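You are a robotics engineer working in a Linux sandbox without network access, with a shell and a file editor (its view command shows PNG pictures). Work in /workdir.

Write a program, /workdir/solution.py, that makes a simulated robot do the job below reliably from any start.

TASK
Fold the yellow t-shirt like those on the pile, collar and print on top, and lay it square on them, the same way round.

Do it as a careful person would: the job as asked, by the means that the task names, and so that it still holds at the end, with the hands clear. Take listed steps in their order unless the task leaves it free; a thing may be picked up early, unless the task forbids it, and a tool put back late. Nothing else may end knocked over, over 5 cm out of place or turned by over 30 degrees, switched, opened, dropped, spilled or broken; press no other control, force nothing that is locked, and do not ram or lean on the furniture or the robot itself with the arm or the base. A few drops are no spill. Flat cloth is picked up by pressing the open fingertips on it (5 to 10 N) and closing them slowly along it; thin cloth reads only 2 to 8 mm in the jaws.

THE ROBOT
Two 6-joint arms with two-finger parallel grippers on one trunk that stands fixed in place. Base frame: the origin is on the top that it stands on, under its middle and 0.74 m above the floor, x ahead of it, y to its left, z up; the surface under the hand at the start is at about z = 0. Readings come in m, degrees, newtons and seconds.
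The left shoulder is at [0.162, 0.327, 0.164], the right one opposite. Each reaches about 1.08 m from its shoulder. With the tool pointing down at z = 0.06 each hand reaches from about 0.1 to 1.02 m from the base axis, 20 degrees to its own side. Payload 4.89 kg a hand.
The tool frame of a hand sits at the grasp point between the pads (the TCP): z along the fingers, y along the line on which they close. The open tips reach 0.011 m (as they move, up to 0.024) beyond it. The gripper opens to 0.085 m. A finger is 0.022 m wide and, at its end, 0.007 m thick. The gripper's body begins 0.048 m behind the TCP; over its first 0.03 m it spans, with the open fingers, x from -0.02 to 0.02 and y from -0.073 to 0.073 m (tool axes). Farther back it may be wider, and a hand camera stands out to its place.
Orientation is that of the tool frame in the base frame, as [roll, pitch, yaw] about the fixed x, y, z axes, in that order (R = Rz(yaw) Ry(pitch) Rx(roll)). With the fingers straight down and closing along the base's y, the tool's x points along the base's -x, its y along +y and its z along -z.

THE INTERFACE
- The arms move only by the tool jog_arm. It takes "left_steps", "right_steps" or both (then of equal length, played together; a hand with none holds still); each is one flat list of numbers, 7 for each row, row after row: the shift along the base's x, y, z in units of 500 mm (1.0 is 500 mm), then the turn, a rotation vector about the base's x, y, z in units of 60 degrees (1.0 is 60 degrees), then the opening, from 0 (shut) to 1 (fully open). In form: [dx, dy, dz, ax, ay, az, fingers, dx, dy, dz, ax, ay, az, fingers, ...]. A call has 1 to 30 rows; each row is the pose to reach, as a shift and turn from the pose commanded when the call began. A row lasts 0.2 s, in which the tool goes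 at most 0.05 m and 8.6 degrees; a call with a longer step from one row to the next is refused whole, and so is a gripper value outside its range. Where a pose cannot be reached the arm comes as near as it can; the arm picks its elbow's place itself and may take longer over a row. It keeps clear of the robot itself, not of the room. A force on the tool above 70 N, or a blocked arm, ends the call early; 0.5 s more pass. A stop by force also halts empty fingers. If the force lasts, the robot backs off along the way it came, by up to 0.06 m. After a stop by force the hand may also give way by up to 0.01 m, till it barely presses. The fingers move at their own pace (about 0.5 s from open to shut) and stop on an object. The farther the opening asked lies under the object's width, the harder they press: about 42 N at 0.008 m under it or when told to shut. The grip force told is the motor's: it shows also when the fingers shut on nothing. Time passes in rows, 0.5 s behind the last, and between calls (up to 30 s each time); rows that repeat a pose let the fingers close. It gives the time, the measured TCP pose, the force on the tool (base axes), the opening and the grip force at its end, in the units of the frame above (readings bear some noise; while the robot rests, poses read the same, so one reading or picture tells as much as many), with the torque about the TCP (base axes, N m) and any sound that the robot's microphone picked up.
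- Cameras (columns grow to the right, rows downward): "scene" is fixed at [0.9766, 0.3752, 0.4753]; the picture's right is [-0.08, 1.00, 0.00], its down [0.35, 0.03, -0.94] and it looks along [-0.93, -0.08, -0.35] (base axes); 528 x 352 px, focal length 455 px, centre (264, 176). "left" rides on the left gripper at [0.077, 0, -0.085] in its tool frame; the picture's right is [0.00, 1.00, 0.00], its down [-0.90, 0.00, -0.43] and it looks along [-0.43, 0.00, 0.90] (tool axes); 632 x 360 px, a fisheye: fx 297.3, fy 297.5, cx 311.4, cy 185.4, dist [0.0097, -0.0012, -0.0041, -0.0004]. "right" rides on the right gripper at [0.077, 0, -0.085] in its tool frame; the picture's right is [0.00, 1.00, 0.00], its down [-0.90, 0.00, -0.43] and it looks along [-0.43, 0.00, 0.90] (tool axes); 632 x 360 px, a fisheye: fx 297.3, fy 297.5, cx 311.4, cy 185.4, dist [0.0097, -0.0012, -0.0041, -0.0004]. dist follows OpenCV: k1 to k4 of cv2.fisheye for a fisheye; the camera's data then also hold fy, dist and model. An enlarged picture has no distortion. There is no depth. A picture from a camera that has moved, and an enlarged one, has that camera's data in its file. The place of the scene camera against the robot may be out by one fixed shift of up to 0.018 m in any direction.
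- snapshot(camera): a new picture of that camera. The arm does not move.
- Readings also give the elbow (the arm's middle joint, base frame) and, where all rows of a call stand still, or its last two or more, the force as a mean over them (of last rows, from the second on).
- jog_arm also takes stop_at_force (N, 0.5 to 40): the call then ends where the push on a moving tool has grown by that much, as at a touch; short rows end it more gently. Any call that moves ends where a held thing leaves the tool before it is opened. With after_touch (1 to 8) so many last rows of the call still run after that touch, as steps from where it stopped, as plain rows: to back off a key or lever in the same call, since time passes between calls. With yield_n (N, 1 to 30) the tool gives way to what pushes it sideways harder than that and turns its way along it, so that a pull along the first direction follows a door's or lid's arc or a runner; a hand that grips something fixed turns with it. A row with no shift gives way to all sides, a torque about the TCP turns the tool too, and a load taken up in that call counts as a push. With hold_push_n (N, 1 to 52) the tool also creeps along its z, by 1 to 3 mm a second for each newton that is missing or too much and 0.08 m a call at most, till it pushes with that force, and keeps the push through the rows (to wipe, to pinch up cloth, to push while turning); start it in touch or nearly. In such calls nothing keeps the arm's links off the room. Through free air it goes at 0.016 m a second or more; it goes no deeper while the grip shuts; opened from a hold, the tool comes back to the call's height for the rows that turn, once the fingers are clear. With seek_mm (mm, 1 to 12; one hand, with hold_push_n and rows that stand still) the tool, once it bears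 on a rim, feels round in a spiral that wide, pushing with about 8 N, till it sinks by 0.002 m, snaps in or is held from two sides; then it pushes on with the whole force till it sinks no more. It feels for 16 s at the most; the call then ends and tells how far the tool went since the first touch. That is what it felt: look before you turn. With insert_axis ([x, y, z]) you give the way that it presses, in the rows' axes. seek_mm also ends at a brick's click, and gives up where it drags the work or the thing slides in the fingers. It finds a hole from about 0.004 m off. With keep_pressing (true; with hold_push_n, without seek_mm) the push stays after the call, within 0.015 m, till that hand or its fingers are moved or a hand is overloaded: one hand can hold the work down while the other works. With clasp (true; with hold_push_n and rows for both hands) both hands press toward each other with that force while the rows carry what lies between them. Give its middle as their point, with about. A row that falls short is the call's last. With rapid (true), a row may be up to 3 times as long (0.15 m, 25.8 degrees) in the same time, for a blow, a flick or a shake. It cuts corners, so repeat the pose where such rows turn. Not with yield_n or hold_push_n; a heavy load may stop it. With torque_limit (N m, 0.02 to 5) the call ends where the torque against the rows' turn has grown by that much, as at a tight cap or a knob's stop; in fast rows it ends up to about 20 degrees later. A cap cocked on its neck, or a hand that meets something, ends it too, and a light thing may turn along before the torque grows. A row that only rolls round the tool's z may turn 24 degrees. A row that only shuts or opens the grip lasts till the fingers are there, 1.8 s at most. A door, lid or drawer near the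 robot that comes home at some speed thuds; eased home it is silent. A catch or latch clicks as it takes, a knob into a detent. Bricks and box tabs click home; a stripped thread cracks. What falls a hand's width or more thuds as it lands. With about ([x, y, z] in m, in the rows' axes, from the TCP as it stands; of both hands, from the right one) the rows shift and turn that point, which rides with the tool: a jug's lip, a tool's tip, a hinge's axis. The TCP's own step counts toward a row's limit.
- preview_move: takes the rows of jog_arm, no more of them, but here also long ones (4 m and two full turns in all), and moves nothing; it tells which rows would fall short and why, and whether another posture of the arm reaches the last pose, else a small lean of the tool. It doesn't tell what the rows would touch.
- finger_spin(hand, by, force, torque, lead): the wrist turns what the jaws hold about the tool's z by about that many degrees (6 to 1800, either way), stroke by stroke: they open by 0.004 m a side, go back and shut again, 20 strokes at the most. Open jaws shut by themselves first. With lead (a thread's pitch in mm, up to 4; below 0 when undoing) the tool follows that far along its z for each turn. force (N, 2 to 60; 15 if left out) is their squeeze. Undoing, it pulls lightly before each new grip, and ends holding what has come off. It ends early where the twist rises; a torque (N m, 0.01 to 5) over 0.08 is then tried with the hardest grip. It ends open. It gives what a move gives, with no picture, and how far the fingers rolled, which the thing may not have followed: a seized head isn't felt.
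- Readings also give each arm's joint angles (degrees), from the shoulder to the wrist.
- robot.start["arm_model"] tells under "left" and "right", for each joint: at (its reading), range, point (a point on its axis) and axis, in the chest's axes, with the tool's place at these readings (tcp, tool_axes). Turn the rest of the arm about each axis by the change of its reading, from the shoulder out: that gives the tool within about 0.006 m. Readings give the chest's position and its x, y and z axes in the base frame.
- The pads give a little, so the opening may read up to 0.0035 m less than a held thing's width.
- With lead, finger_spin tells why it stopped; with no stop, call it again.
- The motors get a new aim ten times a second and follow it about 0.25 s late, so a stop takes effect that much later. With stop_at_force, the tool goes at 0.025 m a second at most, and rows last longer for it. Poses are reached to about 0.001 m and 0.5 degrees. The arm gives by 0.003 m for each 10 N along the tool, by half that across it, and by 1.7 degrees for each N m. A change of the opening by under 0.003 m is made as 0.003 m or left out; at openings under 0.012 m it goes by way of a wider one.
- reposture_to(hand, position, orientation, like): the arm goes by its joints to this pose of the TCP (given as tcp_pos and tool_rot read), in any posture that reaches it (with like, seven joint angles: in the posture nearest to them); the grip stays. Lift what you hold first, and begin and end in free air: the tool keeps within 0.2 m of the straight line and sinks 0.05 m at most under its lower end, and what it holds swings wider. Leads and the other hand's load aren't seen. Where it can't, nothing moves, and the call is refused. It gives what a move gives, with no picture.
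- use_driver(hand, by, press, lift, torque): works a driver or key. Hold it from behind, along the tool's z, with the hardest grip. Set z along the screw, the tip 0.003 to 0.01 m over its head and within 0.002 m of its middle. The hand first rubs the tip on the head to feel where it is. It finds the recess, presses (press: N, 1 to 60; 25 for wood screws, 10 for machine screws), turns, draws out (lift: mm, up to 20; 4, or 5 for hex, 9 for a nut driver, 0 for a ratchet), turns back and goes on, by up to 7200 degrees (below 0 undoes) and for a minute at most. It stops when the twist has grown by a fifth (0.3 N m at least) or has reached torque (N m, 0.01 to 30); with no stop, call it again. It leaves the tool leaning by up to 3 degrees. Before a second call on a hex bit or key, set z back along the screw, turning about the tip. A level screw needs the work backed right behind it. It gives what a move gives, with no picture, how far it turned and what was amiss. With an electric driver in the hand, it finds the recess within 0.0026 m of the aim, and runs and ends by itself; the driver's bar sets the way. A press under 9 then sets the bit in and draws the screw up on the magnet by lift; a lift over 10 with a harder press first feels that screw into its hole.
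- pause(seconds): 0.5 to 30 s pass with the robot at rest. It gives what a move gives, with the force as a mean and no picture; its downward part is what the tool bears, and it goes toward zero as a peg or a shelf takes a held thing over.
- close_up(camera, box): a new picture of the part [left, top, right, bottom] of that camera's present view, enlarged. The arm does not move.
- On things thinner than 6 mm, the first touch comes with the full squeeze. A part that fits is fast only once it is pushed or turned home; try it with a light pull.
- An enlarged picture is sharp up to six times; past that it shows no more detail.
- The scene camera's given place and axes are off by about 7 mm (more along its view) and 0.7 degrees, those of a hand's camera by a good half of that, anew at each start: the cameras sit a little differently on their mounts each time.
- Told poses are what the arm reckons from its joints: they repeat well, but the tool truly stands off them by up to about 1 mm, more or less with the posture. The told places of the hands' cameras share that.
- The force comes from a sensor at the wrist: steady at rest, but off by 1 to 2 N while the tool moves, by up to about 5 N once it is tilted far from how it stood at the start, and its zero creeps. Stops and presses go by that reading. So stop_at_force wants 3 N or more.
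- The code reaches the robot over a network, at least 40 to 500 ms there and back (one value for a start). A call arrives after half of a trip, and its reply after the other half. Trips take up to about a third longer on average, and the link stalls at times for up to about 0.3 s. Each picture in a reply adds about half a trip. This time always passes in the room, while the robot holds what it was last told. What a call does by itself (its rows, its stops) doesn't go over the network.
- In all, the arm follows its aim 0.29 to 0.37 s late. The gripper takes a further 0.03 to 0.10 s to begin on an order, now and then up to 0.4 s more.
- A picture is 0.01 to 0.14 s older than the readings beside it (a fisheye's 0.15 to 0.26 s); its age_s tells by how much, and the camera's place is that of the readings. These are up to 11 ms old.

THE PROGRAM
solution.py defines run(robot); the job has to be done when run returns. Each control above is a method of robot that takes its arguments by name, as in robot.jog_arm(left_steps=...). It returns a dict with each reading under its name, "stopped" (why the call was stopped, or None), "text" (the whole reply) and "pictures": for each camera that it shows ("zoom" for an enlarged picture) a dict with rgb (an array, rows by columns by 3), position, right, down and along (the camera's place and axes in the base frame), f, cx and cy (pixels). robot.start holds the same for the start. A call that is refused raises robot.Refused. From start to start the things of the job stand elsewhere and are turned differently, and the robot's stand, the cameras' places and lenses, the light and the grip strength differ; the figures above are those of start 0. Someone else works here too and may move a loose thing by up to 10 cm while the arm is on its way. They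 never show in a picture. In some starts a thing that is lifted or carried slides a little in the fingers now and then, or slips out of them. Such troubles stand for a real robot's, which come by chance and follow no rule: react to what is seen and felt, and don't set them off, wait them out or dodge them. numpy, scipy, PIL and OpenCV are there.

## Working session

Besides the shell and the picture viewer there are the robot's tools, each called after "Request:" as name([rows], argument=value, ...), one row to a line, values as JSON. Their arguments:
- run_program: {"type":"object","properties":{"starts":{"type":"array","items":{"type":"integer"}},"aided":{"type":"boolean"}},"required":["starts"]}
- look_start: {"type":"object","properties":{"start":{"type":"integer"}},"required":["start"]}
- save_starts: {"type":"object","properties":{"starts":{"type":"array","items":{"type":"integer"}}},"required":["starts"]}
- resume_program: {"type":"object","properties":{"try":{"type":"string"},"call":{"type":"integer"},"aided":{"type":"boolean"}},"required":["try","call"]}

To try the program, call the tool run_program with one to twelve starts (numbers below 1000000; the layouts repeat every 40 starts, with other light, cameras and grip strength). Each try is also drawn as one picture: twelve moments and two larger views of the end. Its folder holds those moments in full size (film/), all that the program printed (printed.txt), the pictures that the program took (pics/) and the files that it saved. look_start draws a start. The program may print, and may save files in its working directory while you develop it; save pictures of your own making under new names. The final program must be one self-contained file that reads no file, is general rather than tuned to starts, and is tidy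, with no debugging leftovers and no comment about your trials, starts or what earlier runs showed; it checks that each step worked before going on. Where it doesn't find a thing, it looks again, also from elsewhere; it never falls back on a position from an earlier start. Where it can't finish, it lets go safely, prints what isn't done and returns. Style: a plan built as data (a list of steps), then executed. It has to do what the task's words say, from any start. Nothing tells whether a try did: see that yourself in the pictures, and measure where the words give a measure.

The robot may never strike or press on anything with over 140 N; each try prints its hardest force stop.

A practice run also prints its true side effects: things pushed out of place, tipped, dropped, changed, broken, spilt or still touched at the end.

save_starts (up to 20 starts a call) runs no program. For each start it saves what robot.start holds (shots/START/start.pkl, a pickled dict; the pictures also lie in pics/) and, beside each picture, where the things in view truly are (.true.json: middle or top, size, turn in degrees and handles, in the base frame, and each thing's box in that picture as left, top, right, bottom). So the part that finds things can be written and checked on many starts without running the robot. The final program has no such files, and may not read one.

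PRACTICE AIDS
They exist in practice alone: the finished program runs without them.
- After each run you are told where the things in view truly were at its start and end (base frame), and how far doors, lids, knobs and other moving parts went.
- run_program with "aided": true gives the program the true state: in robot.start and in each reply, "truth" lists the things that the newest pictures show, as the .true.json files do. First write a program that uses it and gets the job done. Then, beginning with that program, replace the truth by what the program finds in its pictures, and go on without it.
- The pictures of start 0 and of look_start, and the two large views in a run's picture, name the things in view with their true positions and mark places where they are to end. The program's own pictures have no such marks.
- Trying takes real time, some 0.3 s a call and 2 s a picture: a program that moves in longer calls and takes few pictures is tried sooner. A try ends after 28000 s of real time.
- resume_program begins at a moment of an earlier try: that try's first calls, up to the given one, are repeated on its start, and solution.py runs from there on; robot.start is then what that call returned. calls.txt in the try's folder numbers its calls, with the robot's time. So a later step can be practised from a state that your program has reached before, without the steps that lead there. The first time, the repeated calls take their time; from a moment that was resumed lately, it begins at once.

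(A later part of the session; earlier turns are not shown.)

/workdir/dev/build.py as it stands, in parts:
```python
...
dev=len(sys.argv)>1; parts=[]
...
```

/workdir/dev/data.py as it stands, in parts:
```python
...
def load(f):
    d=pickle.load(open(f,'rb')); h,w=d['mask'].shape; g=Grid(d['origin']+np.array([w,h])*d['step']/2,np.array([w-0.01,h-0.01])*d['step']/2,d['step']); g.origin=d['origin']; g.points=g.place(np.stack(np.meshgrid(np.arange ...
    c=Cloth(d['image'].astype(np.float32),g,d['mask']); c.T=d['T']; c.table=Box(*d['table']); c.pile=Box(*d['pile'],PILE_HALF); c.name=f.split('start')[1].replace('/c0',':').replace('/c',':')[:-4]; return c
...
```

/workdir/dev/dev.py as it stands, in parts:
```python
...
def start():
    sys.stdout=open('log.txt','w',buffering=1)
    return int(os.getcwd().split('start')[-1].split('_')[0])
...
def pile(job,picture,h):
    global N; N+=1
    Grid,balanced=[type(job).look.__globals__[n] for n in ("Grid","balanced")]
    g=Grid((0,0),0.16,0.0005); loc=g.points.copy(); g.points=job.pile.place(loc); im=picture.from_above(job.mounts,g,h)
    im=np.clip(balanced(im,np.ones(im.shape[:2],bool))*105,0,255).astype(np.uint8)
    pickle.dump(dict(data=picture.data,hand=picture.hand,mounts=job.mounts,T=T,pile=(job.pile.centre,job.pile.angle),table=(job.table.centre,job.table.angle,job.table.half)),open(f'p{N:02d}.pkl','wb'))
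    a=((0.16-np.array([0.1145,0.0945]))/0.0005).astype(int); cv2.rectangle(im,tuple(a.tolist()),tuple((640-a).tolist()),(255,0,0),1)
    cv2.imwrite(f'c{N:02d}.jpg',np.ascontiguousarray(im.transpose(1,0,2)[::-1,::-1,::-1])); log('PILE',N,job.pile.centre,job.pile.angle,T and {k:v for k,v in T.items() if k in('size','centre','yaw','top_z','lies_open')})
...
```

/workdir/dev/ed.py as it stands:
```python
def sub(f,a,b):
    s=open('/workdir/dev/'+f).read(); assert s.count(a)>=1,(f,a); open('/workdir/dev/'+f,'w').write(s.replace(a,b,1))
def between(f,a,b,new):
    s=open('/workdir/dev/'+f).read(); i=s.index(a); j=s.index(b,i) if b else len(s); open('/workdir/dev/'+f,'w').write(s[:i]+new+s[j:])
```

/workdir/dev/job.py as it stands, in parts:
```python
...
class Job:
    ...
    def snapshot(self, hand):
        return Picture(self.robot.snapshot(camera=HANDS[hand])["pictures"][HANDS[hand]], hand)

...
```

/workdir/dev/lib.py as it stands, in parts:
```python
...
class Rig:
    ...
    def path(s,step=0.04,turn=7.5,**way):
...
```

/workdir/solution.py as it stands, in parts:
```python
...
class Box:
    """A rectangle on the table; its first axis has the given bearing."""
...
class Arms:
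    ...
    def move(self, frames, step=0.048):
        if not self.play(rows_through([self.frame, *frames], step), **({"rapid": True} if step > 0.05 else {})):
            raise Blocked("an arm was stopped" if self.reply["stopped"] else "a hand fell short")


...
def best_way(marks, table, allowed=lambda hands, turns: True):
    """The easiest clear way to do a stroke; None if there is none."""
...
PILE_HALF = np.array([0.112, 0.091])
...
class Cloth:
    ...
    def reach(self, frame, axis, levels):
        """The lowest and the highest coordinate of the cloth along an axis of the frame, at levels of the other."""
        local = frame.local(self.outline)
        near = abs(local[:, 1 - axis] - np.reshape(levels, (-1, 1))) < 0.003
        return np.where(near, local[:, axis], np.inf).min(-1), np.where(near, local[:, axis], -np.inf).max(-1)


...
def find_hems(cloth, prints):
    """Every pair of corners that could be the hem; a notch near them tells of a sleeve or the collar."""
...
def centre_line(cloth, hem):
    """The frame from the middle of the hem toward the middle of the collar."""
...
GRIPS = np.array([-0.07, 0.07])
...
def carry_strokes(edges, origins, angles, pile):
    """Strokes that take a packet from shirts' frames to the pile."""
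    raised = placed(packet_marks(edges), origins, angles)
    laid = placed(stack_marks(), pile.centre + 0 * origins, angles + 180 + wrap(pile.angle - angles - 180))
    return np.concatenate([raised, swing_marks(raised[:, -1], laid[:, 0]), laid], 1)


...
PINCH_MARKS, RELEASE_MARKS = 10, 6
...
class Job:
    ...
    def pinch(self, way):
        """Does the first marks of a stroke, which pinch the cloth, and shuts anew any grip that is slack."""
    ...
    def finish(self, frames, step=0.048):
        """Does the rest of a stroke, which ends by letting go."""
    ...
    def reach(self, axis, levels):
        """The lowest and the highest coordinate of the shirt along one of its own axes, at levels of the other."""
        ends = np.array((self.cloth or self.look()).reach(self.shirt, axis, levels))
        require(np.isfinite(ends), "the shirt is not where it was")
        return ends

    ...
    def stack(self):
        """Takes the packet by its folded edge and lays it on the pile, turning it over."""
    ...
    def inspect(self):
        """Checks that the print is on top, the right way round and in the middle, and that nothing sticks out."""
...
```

```bash
cd /workdir; cat dev/vision.py; ls; ls tries 2>/dev/null | tail -20
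```

```text
import cv2
from scipy import ndimage
from scipy.optimize import least_squares, minimize
from stroke import *

# ---------------------------------------------------------------- pictures
CAMERA_IN_TOOL = np.array([0.077, 0.0, -0.085])
# The blue, purple, green and red dot of the print: place (toward the collar, to its left) and tint against the cloth.
PRINT_DOTS = 0.0215 * heading(np.array([30.0, -30.0, 90.0, -90.0]))
PRINT_TINTS = unit(np.array([[-0.46, 0.87], [0.22, 0.92], [-0.65, -0.38], [0.62, 0.08]]))
MIDDLE_FROM_PRINT = np.array([0.021, -0.003])
PILE_HALF = np.array([0.112, 0.091])
PILE_TOP = 0.038


class Grid:
    """A raster on the table: columns run along x, rows along y."""

    def __init__(self, centre, half, step):
        self.step, self.origin = step, np.asarray(centre, float) - half
        columns, rows = np.ceil(2 * np.broadcast_to(half, 2) / step).astype(int)
        self.points = self.place(np.stack(np.meshgrid(np.arange(columns), np.arange(rows)), -1))

    def place(self, pixels):
        return self.origin + self.step * np.asarray(pixels, float)

    def sample(self, image, places):
        column, row = np.moveaxis((places - self.origin) / self.step, -1, 0)
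        return ndimage.map_coordinates(np.asarray(image, np.float32), [row, column], order=1, mode="nearest")


class Picture:
    def __init__(self, data, hand):
        self.data, self.hand = data, hand
        self.told_axes = np.stack([data["right"], data["down"], data["along"]], -1)

    def camera(self, mounts):
        """The camera's place and axes, given the shift and turn of each camera on its mount."""
        shift, turn = mounts[self.hand].reshape(2, 3)
        return self.data["position"] + self.told_axes @ shift, self.told_axes @ Rotation.from_rotvec(turn).as_matrix()

    def pixels(self, mounts, places, height):
        position, axes = self.camera(mounts)
        x, y, z = np.moveaxis((places - position[:2]) @ axes[:2] + (height - position[2]) * axes[2], -1, 0)
        scale = 1 / np.maximum(z, 1e-6)
        if self.data.get("model") == "fisheye":
            off_axis = np.hypot(x, y) + 1e-9
            angle = np.minimum(np.arctan2(off_axis, z), 1.4)
            scale = angle * np.polyval([*self.data["dist"][::-1], 1], angle ** 2) / off_axis
        return np.stack([self.data["cx"] + self.data["f"] * x * scale,
                         self.data["cy"] + self.data.get("fy", self.data["f"]) * y * scale], -1)

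    def from_above(self, mounts, grid, height=0.0):
        """The picture drawn on the grid, as if all that it shows lay at this height; black where it shows nothing."""
        pixels = np.clip(self.pixels(mounts, grid.points, height), -9, 9999).astype(np.float32)
        return cv2.remap(self.data["rgb"], pixels, None, cv2.INTER_LINEAR).astype(np.float32)


def blur(image, sigma):
    return cv2.GaussianBlur(np.asarray(image, np.float32), (0, 0), sigma)


def disc(radius):
    return cv2.getStructuringElement(cv2.MORPH_ELLIPSE, (2 * radius + 1,) * 2)


def yellowness(image):
    return (0.4 * image[..., 0] + 0.6 * image[..., 1] - image[..., 2]) * (image[..., 0] > 0.8 * image[..., 1])


def balanced(image, where):
    """The image with its colours relative to that of the bare table, which fills much of the given part."""
    colours = image[where & (image.min(-1) > 10)][::7]
    colours = colours[colours[:, 2] > 0.55 * np.percentile(colours[:, 2], 85)]
    warmth = colours[:, 1] / colours[:, 2]
    return image / np.median(colours[abs(warmth / np.percentile(warmth, 30) - 1) < 0.04], 0)


def find_table(images, grid):
    """The table top as a box, from the teal line round its rim; None where too little of that line shows."""
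    line = 0
    for image in images:
        image = balanced(image, norm(grid.points - (0.22, 0)) < 0.25) + 0.1
        teal = np.minimum(image[..., 1], 1.1 * image[..., 2]) / image[..., 0]
        ridge = cv2.morphologyEx(blur(teal, 0.7), cv2.MORPH_TOPHAT, disc(4))
        line = line + ((ridge > 0.1) & (teal > 1.1) & (image[..., 1] > 0.5))
    places, weights = grid.points[line > 0], np.minimum(line[line > 0], 3) / 3
    edges = np.arange(0.04, 1.3, 0.004)
    angles = np.arange(0, 90, 0.5)[:, None] + [0, 90, 180, 270]
    votes = np.array([np.histogram(places @ way, edges, weights=weights)[0] for way in heading(angles.ravel())])
    votes = ndimage.gaussian_filter1d(votes, 1, axis=-1).reshape(*angles.shape, -1)
    votes = (votes - ndimage.median_filter(votes, (1, 1, 21))) * grid.step
    best = votes.max(-1).sum(-1).argmax()
    seen = votes[best].max(-1) > 0.1
    if seen.sum() < 2:
        return None
    far = np.where(seen, edges[votes[best].argmax(-1)] + 0.002, np.where(heading(angles[best])[:, 0] < 0.3, 0.6, 0.4))
    middle = (far[:2] - far[2:]) / 2 @ heading(angles[best, :2])
    return Box(middle, angles[best, 0], (far[:2] + far[2:]) / 2)


def find_mounts(pictures, images, grid, table):
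    """Each hand camera's true seat on its mount, from where the table's marks show in different pictures."""
    layers, pairs = [], []
    top = table.outside(grid.points) < -0.01
    for image in images:
        image = balanced(image, top)
        grey = blur(image.mean(-1), 0.7) + 0.05
        plain = top & (yellowness(blur(image, 2)) < 0.12) & (abs(np.log(blur(grey, 4))) < 0.45)
        plain = cv2.erode(plain.astype(np.uint8), disc(12))
        layers.append((np.clip(128 + 400 * (grey / blur(grey, 5) - 1), 0, 255).astype(np.uint8), plain))
    for i, j in zip(*np.triu_indices(len(images), 1)):
        marks = cv2.goodFeaturesToTrack(layers[i][0], 60, 0.03, 10, mask=layers[i][1] & layers[j][1])
        if marks is not None:
            there, found, _ = cv2.calcOpticalFlowPyrLK(layers[i][0], layers[j][0], marks, None, maxLevel=2)
            back = cv2.calcOpticalFlowPyrLK(layers[j][0], layers[i][0], there, None, maxLevel=2)[0]
            good = (found > 0) & (norm(back - marks) < 0.3) & (norm(there - marks) * grid.step < 0.03)
            pairs.append(((i, grid.place(marks[good])), (j, grid.place(there[good]))))

    def corrected(mounts, index, places):
        picture = pictures[index]
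        rays = (np.pad(places, ((0, 0), (0, 1))) - picture.data["position"]) @ picture.told_axes
        position, axes = picture.camera(mounts)
        rays = rays @ axes.T
        return position[:2] - rays[:, :2] * position[2] / rays[:, 2:]

    def misfit(values):
        mounts = values.reshape(2, 6) * np.repeat([0.004, 0.007], 3)
        return np.concatenate([values / 2] + [(corrected(mounts, *a) - corrected(mounts, *b)).ravel() / 0.001
                                              for a, b in pairs])
    values = least_squares(misfit, np.zeros(12), loss="soft_l1").x
    fit = least_squares(misfit, values, loss="cauchy")
    return fit.x.reshape(2, 6) * np.repeat([0.004, 0.007], 3)


def tints(image, grid):
    """How much each spot stands out from its surroundings in the tint of each dot of the print."""
    logs = np.log(image + 0.1)
    chroma = np.stack([logs[..., 0] - logs[..., 1], logs[..., 2] - logs[..., 1]], -1)
    return np.moveaxis((blur(chroma, 0.003 / grid.step) - blur(chroma, 0.016 / grid.step)) @ PRINT_TINTS.T, -1, 0)


def find_prints(image, grid, where, least=0.15):
    """The prints whose dots show at least this strongly, each as the box that a folded shirt with this print would fill."""
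    maps = tints(image, grid)

    def strengths(centre, angle):
        dots = centre[..., None, :] + PRINT_DOTS @ np.stack([heading(angle), heading(angle + 90)], -2)
        return np.stack([grid.sample(maps[k], np.atleast_2d(dots[..., k, :])) for k in range(4)], -1)

    blue = maps[0] * where
    peaks = (blue == ndimage.maximum_filter(blue, int(0.03 / grid.step))) & (blue > 0.1)
    angles, found = np.arange(0, 360, 10.0), []
    for spot in grid.points[peaks][np.argsort(-blue[peaks])[:25]]:
        centres = spot - 0.0215 * heading(angles + 30)
        weakest = strengths(centres, angles).min(-1)
        if weakest.max() > 0.04:
            start = np.append(centres[weakest.argmax()] * 1000, angles[weakest.argmax()])
            fit = minimize(lambda v: -strengths(v[:2] / 1000, v[2]).sum(), start, method="Nelder-Mead",
                           options={"initial_simplex": start + 3 * np.eye(4, 3), "xatol": 0.1}).x
            if strengths(fit[:2] / 1000, fit[2]).min() > least:
                found.append(Box(Box(fit[:2] / 1000, fit[2]).place(MIDDLE_FROM_PRINT), wrap(fit[2]), PILE_HALF))
    return found


def cloth_mask(image, grid, table):
    """Where yellow cloth shows, its print included.

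    Yellow stains on the table are paler than the cloth beside them; past the rim, cloth is brighter than the floor."""
    image, outside = blur(image, 0.8), table.outside(grid.points)
    yellow = yellowness(image)
    sure = (outside < 0) & (yellow > 0.15)
    if not sure.any():
        return sure
    level, light = np.median(yellow[sure]), np.median(image[sure, 1])
    needed = np.maximum(0.42 * level * np.clip(image[..., 1] / (0.6 * light), 0.5, 1), 0.1)
    mask = (yellow > needed) & ((outside < 0) | (outside < 0.1) & (image[..., 1] > 0.65 * light))
    nearby = blur(yellow * mask, 0.015 / grid.step) / (blur(mask, 0.015 / grid.step) + 1e-6)
    core = (mask & (yellow > 0.75 * nearby)).astype(np.uint8)
    core = cv2.morphologyEx(core, cv2.MORPH_OPEN, disc(max(round(0.003 / grid.step), 1)))
    core = cv2.morphologyEx(core, cv2.MORPH_CLOSE, disc(round(0.008 / grid.step)))
    return ndimage.binary_fill_holes(mask & (cv2.dilate(core, disc(max(round(0.002 / grid.step), 1))) > 0))


def find_pile(image, grid, table, last_seen):
    """The top shirt of the pile: a print in the midst of a patch of cloth of a folded shirt's size."""
    image = balanced(image, table.outside(grid.points) < 0)
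    cloth, best, best_fit = cloth_mask(image, grid, table), None, 0.5
    for box in find_prints(image, grid, cloth, 0.06):
        outside = box.outside(grid.points)
        filled, ringed = cloth[outside < -0.02].mean(), cloth[abs(outside - 0.03) < 0.01].mean()
        near = last_seen is None or norm(box.centre - last_seen.centre) < 0.13 and abs(wrap(box.angle - last_seen.angle)) < 35
        if near and filled > 0.95 and 1 - ringed > best_fit:
            best, best_fit = box, 1 - ringed
    return best


class Cloth:
    """The loose shirt as seen from above: its mask, and its outline in even steps, counter-clockwise."""
    STEP = 0.002

    def __init__(self, image, grid, mask):
        self.image, self.grid, self.mask = image, grid, mask
        self.area, self.centre = mask.sum() * grid.step ** 2, grid.points[mask].mean(0)
        rim = max(cv2.findContours(mask.astype(np.uint8), cv2.RETR_EXTERNAL, cv2.CHAIN_APPROX_NONE)[0], key=len)
        rim = rim if cv2.contourArea(rim, oriented=True) > 0 else rim[::-1]
        rim = ndimage.gaussian_filter1d(grid.place(rim[:, 0]), 2, axis=0, mode="wrap")
        run = np.cumsum(norm(rim - np.roll(rim, 1, 0)))
        even = np.arange(0, run[-1], self.STEP)
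        self.outline = np.stack([np.interp(even, run, rim[:, k], period=run[-1]) for k in (0, 1)], -1)

    def bends(self, steps):
        """The bearing on which the outline comes to each of its places, and by how much it turns left there."""
        coming = bearing(self.outline - np.roll(self.outline, steps, 0))
        return coming, wrap(np.roll(coming, -steps) - coming)

    def corners(self):
        """The outline's convex corners: their indices, and the bearings in which they point."""
        coming, turn = self.bends(15)
        index = np.flatnonzero((turn == ndimage.maximum_filter1d(turn, 25, mode="wrap")) & (turn > 30))
        return index, coming[index] + turn[index] / 2 - 90

    def facings(self):
        """The bearing in which the outline faces outward at each of its places."""
        return bearing(np.roll(self.outline, -10, 0) - np.roll(self.outline, 10, 0)) - 90

    def reach(self, frame, axis, levels):
        """The lowest and the highest coordinate of the cloth along an axis of the frame, at levels of the other."""
        local = frame.local(self.outline)
        near = abs(local[:, 1 - axis] - np.reshape(levels, (-1, 1))) < 0.003
        return np.where(near, local[:, axis], np.inf).min(-1), np.where(near, local[:, axis], -np.inf).max(-1)


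def find_cloth(image, grid, table, hidden):
    """The largest patch of yellow cloth on the table, apart from the hidden places; None if there is none."""
    outside = table.outside(grid.points)
    image = balanced(image, outside < 0)
    labels, count = ndimage.label(cloth_mask(image, grid, table) & ~hidden)
    sizes = np.bincount(labels[outside < 0], minlength=count + 2)[1:]
    return Cloth(image, grid, labels == sizes.argmax() + 1) if sizes.max() * grid.step ** 2 > 0.008 else None


def hidden_share(frames, hand, places):
    """The share of places on the table that a hand's camera cannot see in each frame."""
    axes, tcp = tool_axes(frames[..., hand, :]), frames[..., hand, None, :3]
    camera = tcp + (axes @ CAMERA_IN_TOOL)[..., None, :]
    targets = np.pad(places, ((0, 0), (0, 1)))
    x, y, z = np.moveaxis((targets - camera) @ axes, -1, 0)
    down, along = -0.9 * x - 0.43 * z, -0.43 * x + 0.9 * z
    off_axis = np.hypot(y, down)
    column, row = np.degrees(np.arctan2(off_axis, along)) / off_axis * np.array([abs(y), down])
    hidden = (column > 55) | (abs(row) > 33) | (row > 8 - np.maximum(column - 30, 0) / 3) & (column > 15)
    a, b, _ = arm_links(frames)
    for h, links in ((hand, slice(0, 5)), (1 - hand, slice(0, 11))):
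        gaps = segment_gaps(camera, targets, a[..., h, links, :], b[..., h, links, :])
        hidden |= (gaps < LINK_RADIUS[links] + 0.01).any(-1)
    return hidden.mean(-1)


def viewpoint(places, now, table):
    """The hand and the frame from which to look at places on the table: all in sight, and from right above."""
    middle, best = (places.min(0) + places.max(0)) / 2, []
    for hand in (0, 1):
        azimuth, frames, slants = bearing(middle - BASES[hand, :2]), [], []
        for back, turn, height, (reach, swing) in product((0, 0.08, 0.16, 0.26, -0.1), range(-90, 91, 30), (0.52, 0.45),
                                                          ((0.3, 40), (0.3, 85), (0.36, 0))):
            frame, yaw = PARKED.copy(), azimuth + turn
            swing *= SIDE[1 - hand]
            frame[1 - hand, [X, Y, YAW]] = [*BASES[1 - hand, :2] + reach * heading(swing), swing]
            pitch = -20 + 90 * back * np.cos(np.radians(turn))
            frame[hand] = [*middle - back * heading(azimuth) + 0.1 * heading(yaw), height, yaw, pitch, 0, 1]
            frames.append(frame)
            slants.append(abs(back) + 0.52 - height)
        frames = np.array(frames)
        effort = norm(frames[..., :3] - now[:, :3]).max(-1) + abs(frames[..., YAW] - now[:, YAW]).max(-1) / 165
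        cost = 20 * hidden_share(frames, hand, places) + 6 * np.array(slants) + 0.5 * effort
        cost += 0.3 * crowding(frames, table).sum(-1) + 10 * (clearance(frames) < 0.008)
        best.append((cost.min(), hand, frames[cost.argmin()]))
    return min(best, key=lambda option: option[0])[1:]
dev
pics
runs
shots
solution.py
start0
```

```bash
cd /workdir; ls runs | tail -30 | tr '\n' ' '; ls runs/029_start533 runs/029_start533/film; tail -25 runs/029_start533/calls.txt | cut -c1-150; cat dev/mont.py; tail -30 runs/029_start533/log.txt | cut -c1-220
```

```text
025_start46 025_start48 025_start50 025_start51 026_start481 026_start483 026_start484 026_start485 026_start486 026_start487 026_start488 026_start489 026_start490 026_start492 026_start494 026_start502 027_start484 028_start484 029_start521 029_start523 029_start525 029_start527 029_start528 029_start530 029_start531 029_start533 029_start535 029_start539 029_start541 029_start542 runs/029_start533:
c01.jpg
c01.pkl
c02.jpg
c02.pkl
c03.jpg
c03.pkl
c04.jpg
c04.pkl
c05.jpg
c05.pkl
c06.jpg
c06.pkl
c07.jpg
c07.pkl
c08.jpg
c08.pkl
c09.jpg
c10.jpg
calls.txt
film
film.png
log.txt
p09.pkl
p10.pkl
pics
printed.txt
solution.py

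runs/029_start533/film:
00_0s.png
01_26s.png
02_42s.png
03_66s.png
04_78s.png
05_96s.png
06_108s.png
07_131s.png
08_147s.png
09_177s.png
10_200s.png
11_234s.png
74 171.7 s jog_arm
75 173.8 s jog_arm
76 173.9 s snapshot
77 174.5 s close_up
78 177.5 s jog_arm
79 179.8 s jog_arm
80 187.2 s jog_arm
81 193.4 s jog_arm
82 199.6 s jog_arm
83 204.7 s jog_arm
84 206.9 s jog_arm
85 209.2 s jog_arm
86 209.3 s snapshot
87 209.7 s close_up
88 212.0 s jog_arm
89 212.1 s snapshot
90 212.2 s close_up
91 215.0 s jog_arm
92 217.4 s jog_arm
93 224.1 s jog_arm
94 228.7 s jog_arm
95 230.8 s jog_arm
96 233.4 s jog_arm
97 233.5 s snapshot
98 233.6 s close_up
import sys,glob,cv2,numpy as np,os
cols,w=int(sys.argv[1]),int(sys.argv[2]); ims=[]
for pat in sys.argv[3:]:
    for f in sorted(glob.glob(pat)):
        im=cv2.imread(f); s=w/im.shape[1]; im=cv2.resize(im,None,fx=s,fy=s,interpolation=cv2.INTER_AREA if s<1 else cv2.INTER_CUBIC)[:, :w]
        im=np.pad(im,((0,0),(0,w-im.shape[1]),(0,0)))
        cv2.putText(im,f.replace('runs/','').replace('start','').replace('.png','').replace('.jpg','')[-28:],(3,12),0,0.4,(0,255,255),1); ims.append(im)
rows=[]
for i in range(0,len(ims),cols):
    r=ims[i:i+cols]; h=max(m.shape[0] for m in r); r=[np.pad(m,((0,h-m.shape[0]),(0,0),(0,0))) for m in r]
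    r=np.hstack(r); rows.append(np.pad(r,((0,0),(0,w*cols-r.shape[1]),(0,0))))
if os.path.exists('/workdir/dev/v.png'): os.remove('/workdir/dev/v.png')
cv2.imwrite('/workdir/dev/v.png',np.vstack(rows))
  [880s t=167.1] l:[0.404, -0.223, 0.035] F[-0.2, 0.0, 0.7] w0.002 g33.8 r:[0.121, -0.106, 0.038] F[0.7, -0.4, 0.5] w0.0017 g37.7 
  [898s t=169.3] l:[0.422, -0.187, 0.155] F[-0.1, 0.7, 0.4] w0.0235 g0.1 r:[0.136, -0.069, 0.157] F[0.6, -0.1, -0.8] w0.0235 g0.0 
  [903s t=171.7] l:[0.421, 0.218, 0.331] F[0.6, -0.1, 0.0] w0.0652 g0.1 r:[0.298, -0.148, 0.399] F[0.0, -0.8, -0.5] w0.0644 g0.0 
  [905s t=173.8] l:[0.42, 0.42, 0.42] F[0.2, -0.2, 0.0] w0.0851 g0.1 r:[0.381, -0.188, 0.52] F[0.2, -0.5, -1.2] w0.0851 g0.2 
LOOK 7 t 173.8 area 0.08 pile [0.296 0.237] 179.435 ([[0.095, -0.087, 0.032], [0.132, -0.009, 0.027]], 0.54, 0.035)
side [0.095 0.096 0.098 0.099 0.1   0.1   0.1   0.1   0.099 0.098 0.096 0.094 0.093 0.094 0.1   0.102 0.096]
fold 0.252 0.014 (1, 0)
  [913s t=177.5] l:[0.141, 0.013, 0.063] F[0.5, -0.3, 0.6] w0.0389 g0.0 r:[0.086, -0.121, 0.063] F[0.0, -0.3, -0.2] w0.0395 g0.0 
  [935s t=179.8] l:[0.158, 0.004, 0.029] F[-3.3, 1.2, 13.2] w0.0073 g9.1 r:[0.105, -0.129, 0.028] F[-3.1, 0.7, 9.2] w0.0056 g6.9 
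  [1014s t=187.2] l:[0.157, 0.004, 0.03] F[-0.4, 0.3, 1.6] w0.0036 g29.0 r:[0.105, -0.129, 0.03] F[-1.1, -0.8, 1.4] w0.0053 g5.6 
  [1082s t=193.4] l:[0.157, 0.004, 0.03] F[-0.4, 0.3, 1.7] w0.0036 g28.9 r:[0.105, -0.129, 0.03] F[-0.7, -0.4, 1.1] w0.0053 g4.8 
  [1149s t=199.6] l:[0.157, 0.004, 0.03] F[-0.4, 0.3, 1.9] w0.0036 g29.1 r:[0.105, -0.129, 0.03] F[-1.2, -0.3, 1.1] w0.0053 g5.9 
  [1201s t=204.7] l:[0.487, -0.153, 0.044] F[0.1, -0.5, 1.6] w0.0036 g28.3 r:[0.424, -0.28, 0.043] F[0.1, -0.4, -0.2] w0.0048 g4.0 
  [1218s t=206.9] l:[0.52, -0.17, 0.166] F[0.2, 0.3, 0.3] w0.0244 g0.1 r:[0.46, -0.295, 0.168] F[0.2, -0.6, -0.6] w0.0244 g0.0 
  [1221s t=209.2] l:[0.205, -0.175, 0.52] F[1.0, 0.9, -0.9] w0.0848 g0.0 r:[0.421, -0.419, 0.42] F[-0.3, 0.2, -1.3] w0.0851 g0.2 
LOOK 8 t 209.2 area 0.039 pile [0.295 0.241] 179.661 ([[0.451, -0.266, 0.007], [0.512, -0.189, 0.006]], 0.27, 0.044)
half [ 0.203 -0.104] [0.429 0.092] [[-0.1   -0.099 -0.1   -0.1   -0.101 -0.104 -0.097 -0.095]
 [ 0.09   0.09   0.09   0.09   0.09   0.091  0.091  0.09 ]] [0.207 0.209]
  [1227s t=212.0] l:[0.235, 0.162, 0.52] F[0.2, 0.1, -0.2] w0.0848 g0.0 r:[0.42, -0.42, 0.42] F[0.0, -0.1, -1.0] w0.0851 g0.1 
PILE 9 [0.296 0.24 ] 179.518 {'centre': [0.379, -0.184, 0.013], 'top_z': 0.044, 'lies_open': 0.27}
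fold 0.136 0.021 (1, 0)
  [1235s t=215.0] l:[0.339, -0.086, 0.062] F[0.2, 0.3, 0.6] w0.0389 g0.1 r:[0.278, -0.212, 0.062] F[-0.3, 0.4, -0.4] w0.0392 g0.0 
  [1264s t=217.4] l:[0.356, -0.095, 0.031] F[-4.7, 1.8, 18.6] w0.0076 g13.1 r:[0.297, -0.219, 0.031] F[-4.8, 2.6, 18.6] w0.0084 g13.6 
  [1332s t=224.1] l:[0.219, 0.236, 0.323] F[0.1, -0.6, 0.5] w0.0056 g6.1 r:[0.199, 0.099, 0.322] F[0.3, 1.3, -1.0] w0.0081 g10.6 
  [1383s t=228.7] l:[0.396, 0.309, 0.075] F[-0.5, -1.5, 1.4] w0.0056 g5.4 r:[0.394, 0.169, 0.076] F[0.0, -0.7, -1.2] w0.0076 g11.1 
  [1398s t=230.8] l:[0.434, 0.307, 0.202] F[-0.2, -0.5, 0.1] w0.0241 g0.0 r:[0.433, 0.167, 0.203] F[0.5, -0.8, -1.6] w0.0235 g0.1 
  [1401s t=233.4] l:[0.236, 0.16, 0.52] F[0.4, 0.9, -0.6] w0.0851 g0.1 r:[0.42, -0.42, 0.42] F[0.6, 0.0, -0.8] w0.0851 g0.0 
PILE 10 [0.296 0.24 ] 179.518 {'centre': [0.3, 0.243, 0.055], 'top_z': 0.08, 'lies_open': 0.31}
inspect [-0.134 -0.114] [0.105 0.104] 1.309
The shirt is folded and lies on the pile.
```

```bash
cd /workdir; python3 dev/mont.py 3 520 'runs/029_start533/c07.jpg' 'runs/029_start533/c08.jpg' 'runs/029_start533/c10.jpg' $(ls runs/029_start535/c*.jpg | tail -4 | sed 3d) $(ls runs/029_start528/c*.jpg | tail -4 | sed 3d)
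```

```text
(no output)
```

View /workdir/dev/v.png

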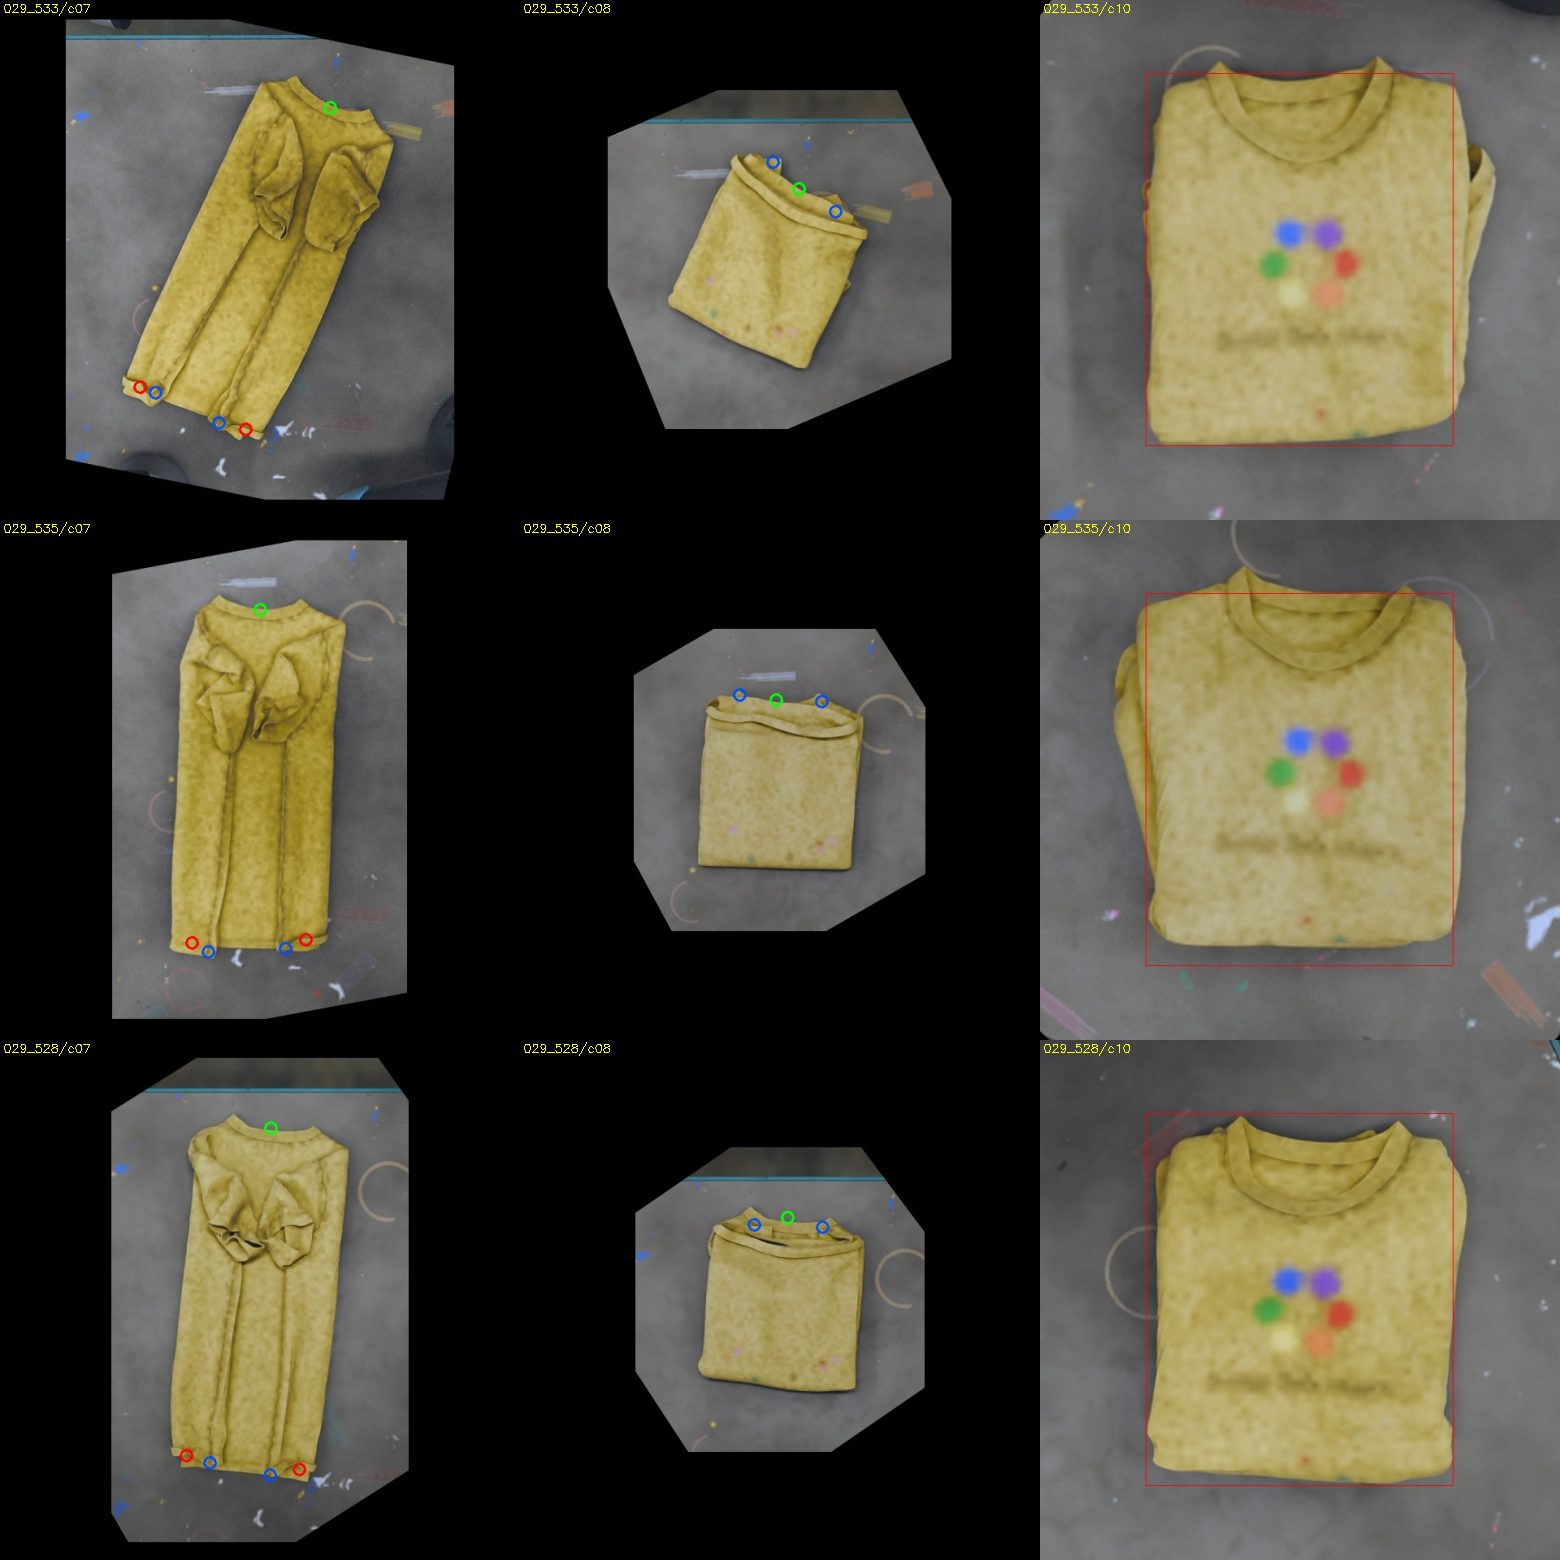

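```bash
cd /workdir; cat dev/data.py | head -30; cat > dev/driver_stack.py <<'EOF'
import sys,os,traceback,pickle,glob; sys.path.insert(0,'/workdir/dev')
from data import *
def restore(robot,run,k):
    d=f'/workdir/runs/{run}_start{k}/'; cs=sorted(glob.glob(d+'c[0-9]*.pkl')); p=pickle.load(open(sorted(glob.glob(d+'p[0-9]*.pkl'))[0],'rb'))
    j=Job(robot); j.mounts=p['mounts']; j.table=Box(*p['table']); j.pile=Box(*p['pile'],PILE_HALF)
    flat=load(cs[-4]); j.shirt=centre_line(flat,max(find_hems(flat,[]),key=lambda h:h.likeness)); return j,cs
def local(j):
    T=dev.T; print('TRUE',np.round(j.pile.local(np.array(T['own_corners']+[T['neck'],T['centre']])[:,:2]),3).tolist(),[c[2] for c in T['own_corners']],T['top_z'],T['lies_open'])
NS=[0]
def shots(j,hands=True):
    NS[0]+=1; s=j.robot.start['pictures']['scene']; m=j.arms.frame[:,:3].mean(0)-(0,0,0.1); m[2]=max(m[2],0.1); d=m-s['position']
    z=d@s['along']; u,v=s['cx']+s['f']*(d@s['right'])/z,s['cy']+s['f']*(d@s['down'])/z; r=0.2*s['f']/z
    b=[int(np.clip(a,0,l)) for a,l in zip((u-r,v-r,u+r,v+r),(528,352,528,352))]
    cv2.imwrite(f's{NS[0]:02d}a.jpg',j.robot.close_up(camera='scene',box=b)['pictures']['zoom']['rgb'][...,::-1])
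    for h in ('left','right') if hands else ():
        cv2.imwrite(f's{NS[0]:02d}{h[0]}.jpg',j.robot.close_up(camera=h,box=[190,60,440,300])['pictures']['zoom']['rgb'][...,::-1])
def watched(j,stroke,stops):
    way=best_way(stroke,j.table); j.pinch(way); k=PINCH_MARKS
    for s in stops:
        j.arms.move(way.frames[k:s+1],0.03); k=s+1; shots(j)
    j.finish(way.frames[k:],0.03)
def run(robot):
    k=dev.start()
    try:
        j,cs=restore(robot,'029',k); j.cloth=load(cs[-1])
        sides = j.reach(Y, (0.24, 0.27, 0.3)).mean() + GRIPS
        edges = np.stack([j.reach(X, sides)[0], sides], -1)
        watched(j,carry_strokes(edges, j.shirt.centre[None], np.array([j.shirt.angle]), j.pile)[0],[12,13,17,19,21])
        try: j.inspect()
        except Setback as e: print(e)
        local(j)
    except Exception: traceback.print_exc(file=sys.stdout)
EOF
cat > dev/drv.sh <<'EOF'
cd /workdir; python3 dev/build.py dev; cat dev/$1.py >> solution.py
EOF
bash dev/drv.sh driver_stack
```

```text
import glob,pickle
from job import *
def load(f):
    d=pickle.load(open(f,'rb')); h,w=d['mask'].shape; g=Grid(d['origin']+np.array([w,h])*d['step']/2,np.array([w-0.01,h-0.01])*d['step']/2,d['step']); g.origin=d['origin']; g.points=g.place(np.stack(np.meshgrid(np.arange(w),np.arange(h)),-1))
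    c=Cloth(d['image'].astype(np.float32),g,d['mask']); c.T=d['T']; c.table=Box(*d['table']); c.pile=Box(*d['pile'],PILE_HALF); c.name=f.split('start')[1].replace('/c0',':').replace('/c',':')[:-4]; return c
def each(*pats):
    for p in pats:
        for f in sorted(glob.glob('/workdir/runs/'+p)): yield load(f)
def tile(c,w,marks=(),text='',lines=(),S=600):
    im=np.clip(c.image*105,0,255).astype(np.uint8); px=lambda p:((np.array(p)[...,:2]-c.grid.origin)/c.grid.step).astype(np.int32)
    for p,col in marks: cv2.circle(im,tuple(px(p).tolist()),8,col,3)
    for p,col in lines: cv2.polylines(im,[px(p)],True,col,2)
    m=(c.outline.min(0)+c.outline.max(0))/2; o=px(m)-S//2; im=cv2.warpAffine(im,np.float32([[1,0,-o[0]],[0,1,-o[1]]]),(S,S))
    im=cv2.resize(np.ascontiguousarray(im.transpose(1,0,2)[::-1,::-1,::-1]),(w,w),interpolation=cv2.INTER_AREA); cv2.putText(im,c.name+' '+text,(2,12),0,0.42,(255,255,255),1); return im
def sheet(ims,n):
    ims=ims+[ims[0]*0]*(-len(ims)%n); cv2.imwrite('/workdir/dev/v.png',np.vstack([np.hstack(ims[i:i+n]) for i in range(0,len(ims),n)]))
1504 lines
```

Request:
resume_program(try="029_start533", call=90, aided=true)

```text
start 533: the program ran to its end; ended at 223 s after 4 calls; force stops 0; side effects: cs shirt is still touched; picture: runs/030_start533/film.png
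truly, at the start (base frame, m): yellow painting t-shirt middle [0.335, -0.089, 0.026], its own corners (two of the hem, then the upper outer ends) [[0.317, -0.095, 0.001], [0.38, -0.118, 0.001], [0.42, -0.133, 0.005], [0.238, -0.073, 0.001]], the middle of its top edge [0.408, -0.178, 0.001], 24% lying open
truly, at the end (base frame, m): yellow painting t-shirt middle [0.448, -0.213, 0.098], its own corners (two of the hem, then the upper outer ends) [[0.442, -0.27, 0.008], [0.508, -0.187, 0.003], [0.461, -0.186, 0.112], [0.409, -0.289, 0.053]], the middle of its top edge [0.475, -0.216, 0.002], 10% lying open
```

```bash
cd /workdir; cat runs/030_start533/log.txt | cut -c1-250; cat runs/030_start533/printed.txt | tail; tail -5 runs/030_start533/calls.txt
```

```text
  [0s t=214.9] l:[0.338, -0.086, 0.062] F[0.7, 0.0, 0.8] w0.0389 g0.0 r:[0.278, -0.212, 0.062] F[-0.6, 0.2, -0.8] w0.0392 g0.1 
  [19s t=217.2] l:[0.357, -0.095, 0.031] F[-4.8, 1.4, 18.1] w0.0087 g11.9 r:[0.296, -0.219, 0.031] F[-4.0, 2.7, 17.5] w0.0076 g21.0 
  [46s t=220.5] l:[0.356, -0.096, 0.033] F[-0.6, 0.7, 2.4] w0.0059 g26.9 r:[0.296, -0.219, 0.031] F[-4.3, 3.3, 19.4] w0.0076 g21.5 
  [65s t=223.1] l:[0.47, -0.148, 0.202] F[-0.4, -0.1, -0.1] w0.0056 g26.6 r:[0.409, -0.273, 0.202] F[0.1, 0.6, -0.8] w0.0076 g20.1 
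Traceback (most recent call last):
  File "solution.py", line 1531, in run
    watched(j,carry_strokes(edges, j.shirt.centre[None], np.array([j.shirt.angle]), j.pile)[0],[12,13,17,19,21])
    ~~~~~~~^^^^^^^^^^^^^^^^^^^^^^^^^^^^^^^^^^^^^^^^^^^^^^^^^^^^^^^^^^^^^^^^^^^^^^^^^^^^^^^^^^^^^^^^^^^^^^^^^^^^^
  File "solution.py", line 1523, in watched
    j.arms.move(way.frames[k:s+1],0.03); k=s+1; shots(j)
                                                ~~~~~^^^
  File "solution.py", line 1514, in shots
    NS[0]+=1; s=j.robot.start['pictures']['scene']; m=j.arms.frame[:,:3].mean(0)-(0,0,0.1); m[2]=max(m[2],0.1); d=m-s['position']
                ~~~~~~~~~~~~~~~~~~~~~~~~~^^^^^^^^^
KeyError: 'scene'
90 212.2 s close_up
91 214.9 s jog_arm
92 217.2 s jog_arm
93 220.5 s jog_arm
94 223.1 s jog_arm
```

```bash
cd /workdir; python3 - <<'EOF'
import sys; sys.path.insert(0,'dev')
from ed import *
sub('/workdir/dev/driver_stack.py',"s=j.robot.start['pictures']['scene'];","s=j.scene=getattr(j,'scene',None) or j.robot.snapshot(camera='scene')['pictures']['scene'];")
EOF
bash dev/drv.sh driver_stack
```

```text
1504 lines
Traceback (most recent call last):
  File "<stdin>", line 3, in <module>
  File "/workdir/dev/ed.py", line 2, in sub
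    s=open('/workdir/dev/'+f).read(); assert s.count(a)>=1,(f,a); open('/workdir/dev/'+f,'w').write(s.replace(a,b,1))
      ~~~~^^^^^^^^^^^^^^^^^^^
FileNotFoundError: [Errno 2] No such file or directory: '/workdir/dev//workdir/dev/driver_stack.py'
```

Request:
resume_program(try="029_start533", call=90, aided=true)

```text
start 533: the program ran to its end; ended at 220 s after 3 calls; force stops 0; side effects: cs shirt is still touched; picture: runs/031_start533/film.png
truly, at the start (base frame, m): yellow painting t-shirt middle [0.335, -0.089, 0.026], its own corners (two of the hem, then the upper outer ends) [[0.317, -0.095, 0.001], [0.38, -0.118, 0.001], [0.42, -0.133, 0.005], [0.238, -0.073, 0.001]], the middle of its top edge [0.408, -0.178, 0.001], 24% lying open
truly, at the end (base frame, m): yellow painting t-shirt middle [0.447, -0.214, 0.098], its own corners (two of the hem, then the upper outer ends) [[0.444, -0.27, 0.008], [0.506, -0.186, 0.003], [0.46, -0.188, 0.113], [0.41, -0.289, 0.054]], the middle of its top edge [0.476, -0.216, 0.002], 10% lying open
```

```bash
cd /workdir; d=$(ls -d runs/* | tail -1); grep -v '^  \[' $d/log.txt | cut -c1-250; python3 dev/mont.py 5 340 "$d/s0?a.jpg" "$d/s0?l.jpg" "$d/s0?r.jpg" "$d/c0*.jpg"
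```

```text
Traceback (most recent call last):
  File "solution.py", line 1531, in run
    watched(j,carry_strokes(edges, j.shirt.centre[None], np.array([j.shirt.angle]), j.pile)[0],[12,13,17,19,21])
    ~~~~~~~^^^^^^^^^^^^^^^^^^^^^^^^^^^^^^^^^^^^^^^^^^^^^^^^^^^^^^^^^^^^^^^^^^^^^^^^^^^^^^^^^^^^^^^^^^^^^^^^^^^^^
  File "solution.py", line 1523, in watched
    j.arms.move(way.frames[k:s+1],0.03); k=s+1; shots(j)
                                                ~~~~~^^^
  File "solution.py", line 1514, in shots
    NS[0]+=1; s=j.robot.start['pictures']['scene']; m=j.arms.frame[:,:3].mean(0)-(0,0,0.1); m[2]=max(m[2],0.1); d=m-s['position']
                ~~~~~~~~~~~~~~~~~~~~~~~~~^^^^^^^^^
KeyError: 'scene'Traceback (most recent call last):
  File "/workdir/dev/mont.py", line 13, in <module>
    cv2.imwrite('/workdir/dev/v.png',np.vstack(rows))
                                     ~~~~~~~~~^^^^^^
    return _nx.concatenate(arrs, 0, dtype=dtype, casting=casting)
           ~~~~~~~~~~~~~~~^^^^^^^^^^^^^^^^^^^^^^^^^^^^^^^^^^^^^^^
ValueError: need at least one array to concatenate
```

View /workdir/dev/v.png

```text
The path /workdir/dev/v.png does not exist. Please provide a valid path.
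```

```bash
cd /workdir; python3 - <<'EOF'
import sys; sys.path.insert(0,'dev')
from ed import *
sub('driver_stack.py',"s=j.robot.start['pictures']['scene'];","s=j.scene=getattr(j,'scene',None) or j.robot.snapshot(camera='scene')['pictures']['scene'];")
EOF
bash dev/drv.sh driver_stack; grep -c "getattr(j,'scene'" solution.py
```

```text
1504 lines
1
```

Request:
resume_program(try="029_start533", call=90, aided=true)

```text
start 533: the program ran to its end; ended at 238 s after 28 calls; force stops 0; side effects: none; picture: runs/032_start533/film.png
truly, at the start (base frame, m): yellow painting t-shirt middle [0.335, -0.089, 0.026], its own corners (two of the hem, then the upper outer ends) [[0.317, -0.095, 0.001], [0.38, -0.118, 0.001], [0.42, -0.133, 0.005], [0.238, -0.073, 0.001]], the middle of its top edge [0.408, -0.178, 0.001], 24% lying open
truly, at the end (base frame, m): yellow painting t-shirt middle [0.304, 0.241, 0.057], its own corners (two of the hem, then the upper outer ends) [[0.239, 0.181, 0.047], [0.214, 0.362, 0.023], [0.287, 0.272, 0.052], [0.261, 0.155, 0.054]], the middle of its top edge [0.188, 0.234, 0.043], 31% lying open
```

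```bash
cd /workdir; d=$(ls -d runs/* | tail -1); grep -v '^  \[' $d/log.txt | cut -c1-250; python3 dev/mont.py 5 340 "$d/s0?a.jpg" "$d/s0?l.jpg" "$d/s0?r.jpg" "$d/c0*.jpg"
```

```text
PILE 1 [0.296 0.24 ] 179.518 {'centre': [0.304, 0.241, 0.057], 'top_z': 0.082, 'lies_open': 0.31}
inspect [-0.13  -0.116] [0.108 0.1  ] 4.135
TRUE [[0.057, 0.059], [0.083, -0.122], [0.01, -0.032], [0.035, 0.085], [0.108, 0.007], [-0.008, -0.001]] [0.047, 0.023, 0.052, 0.054] 0.082 0.31
```

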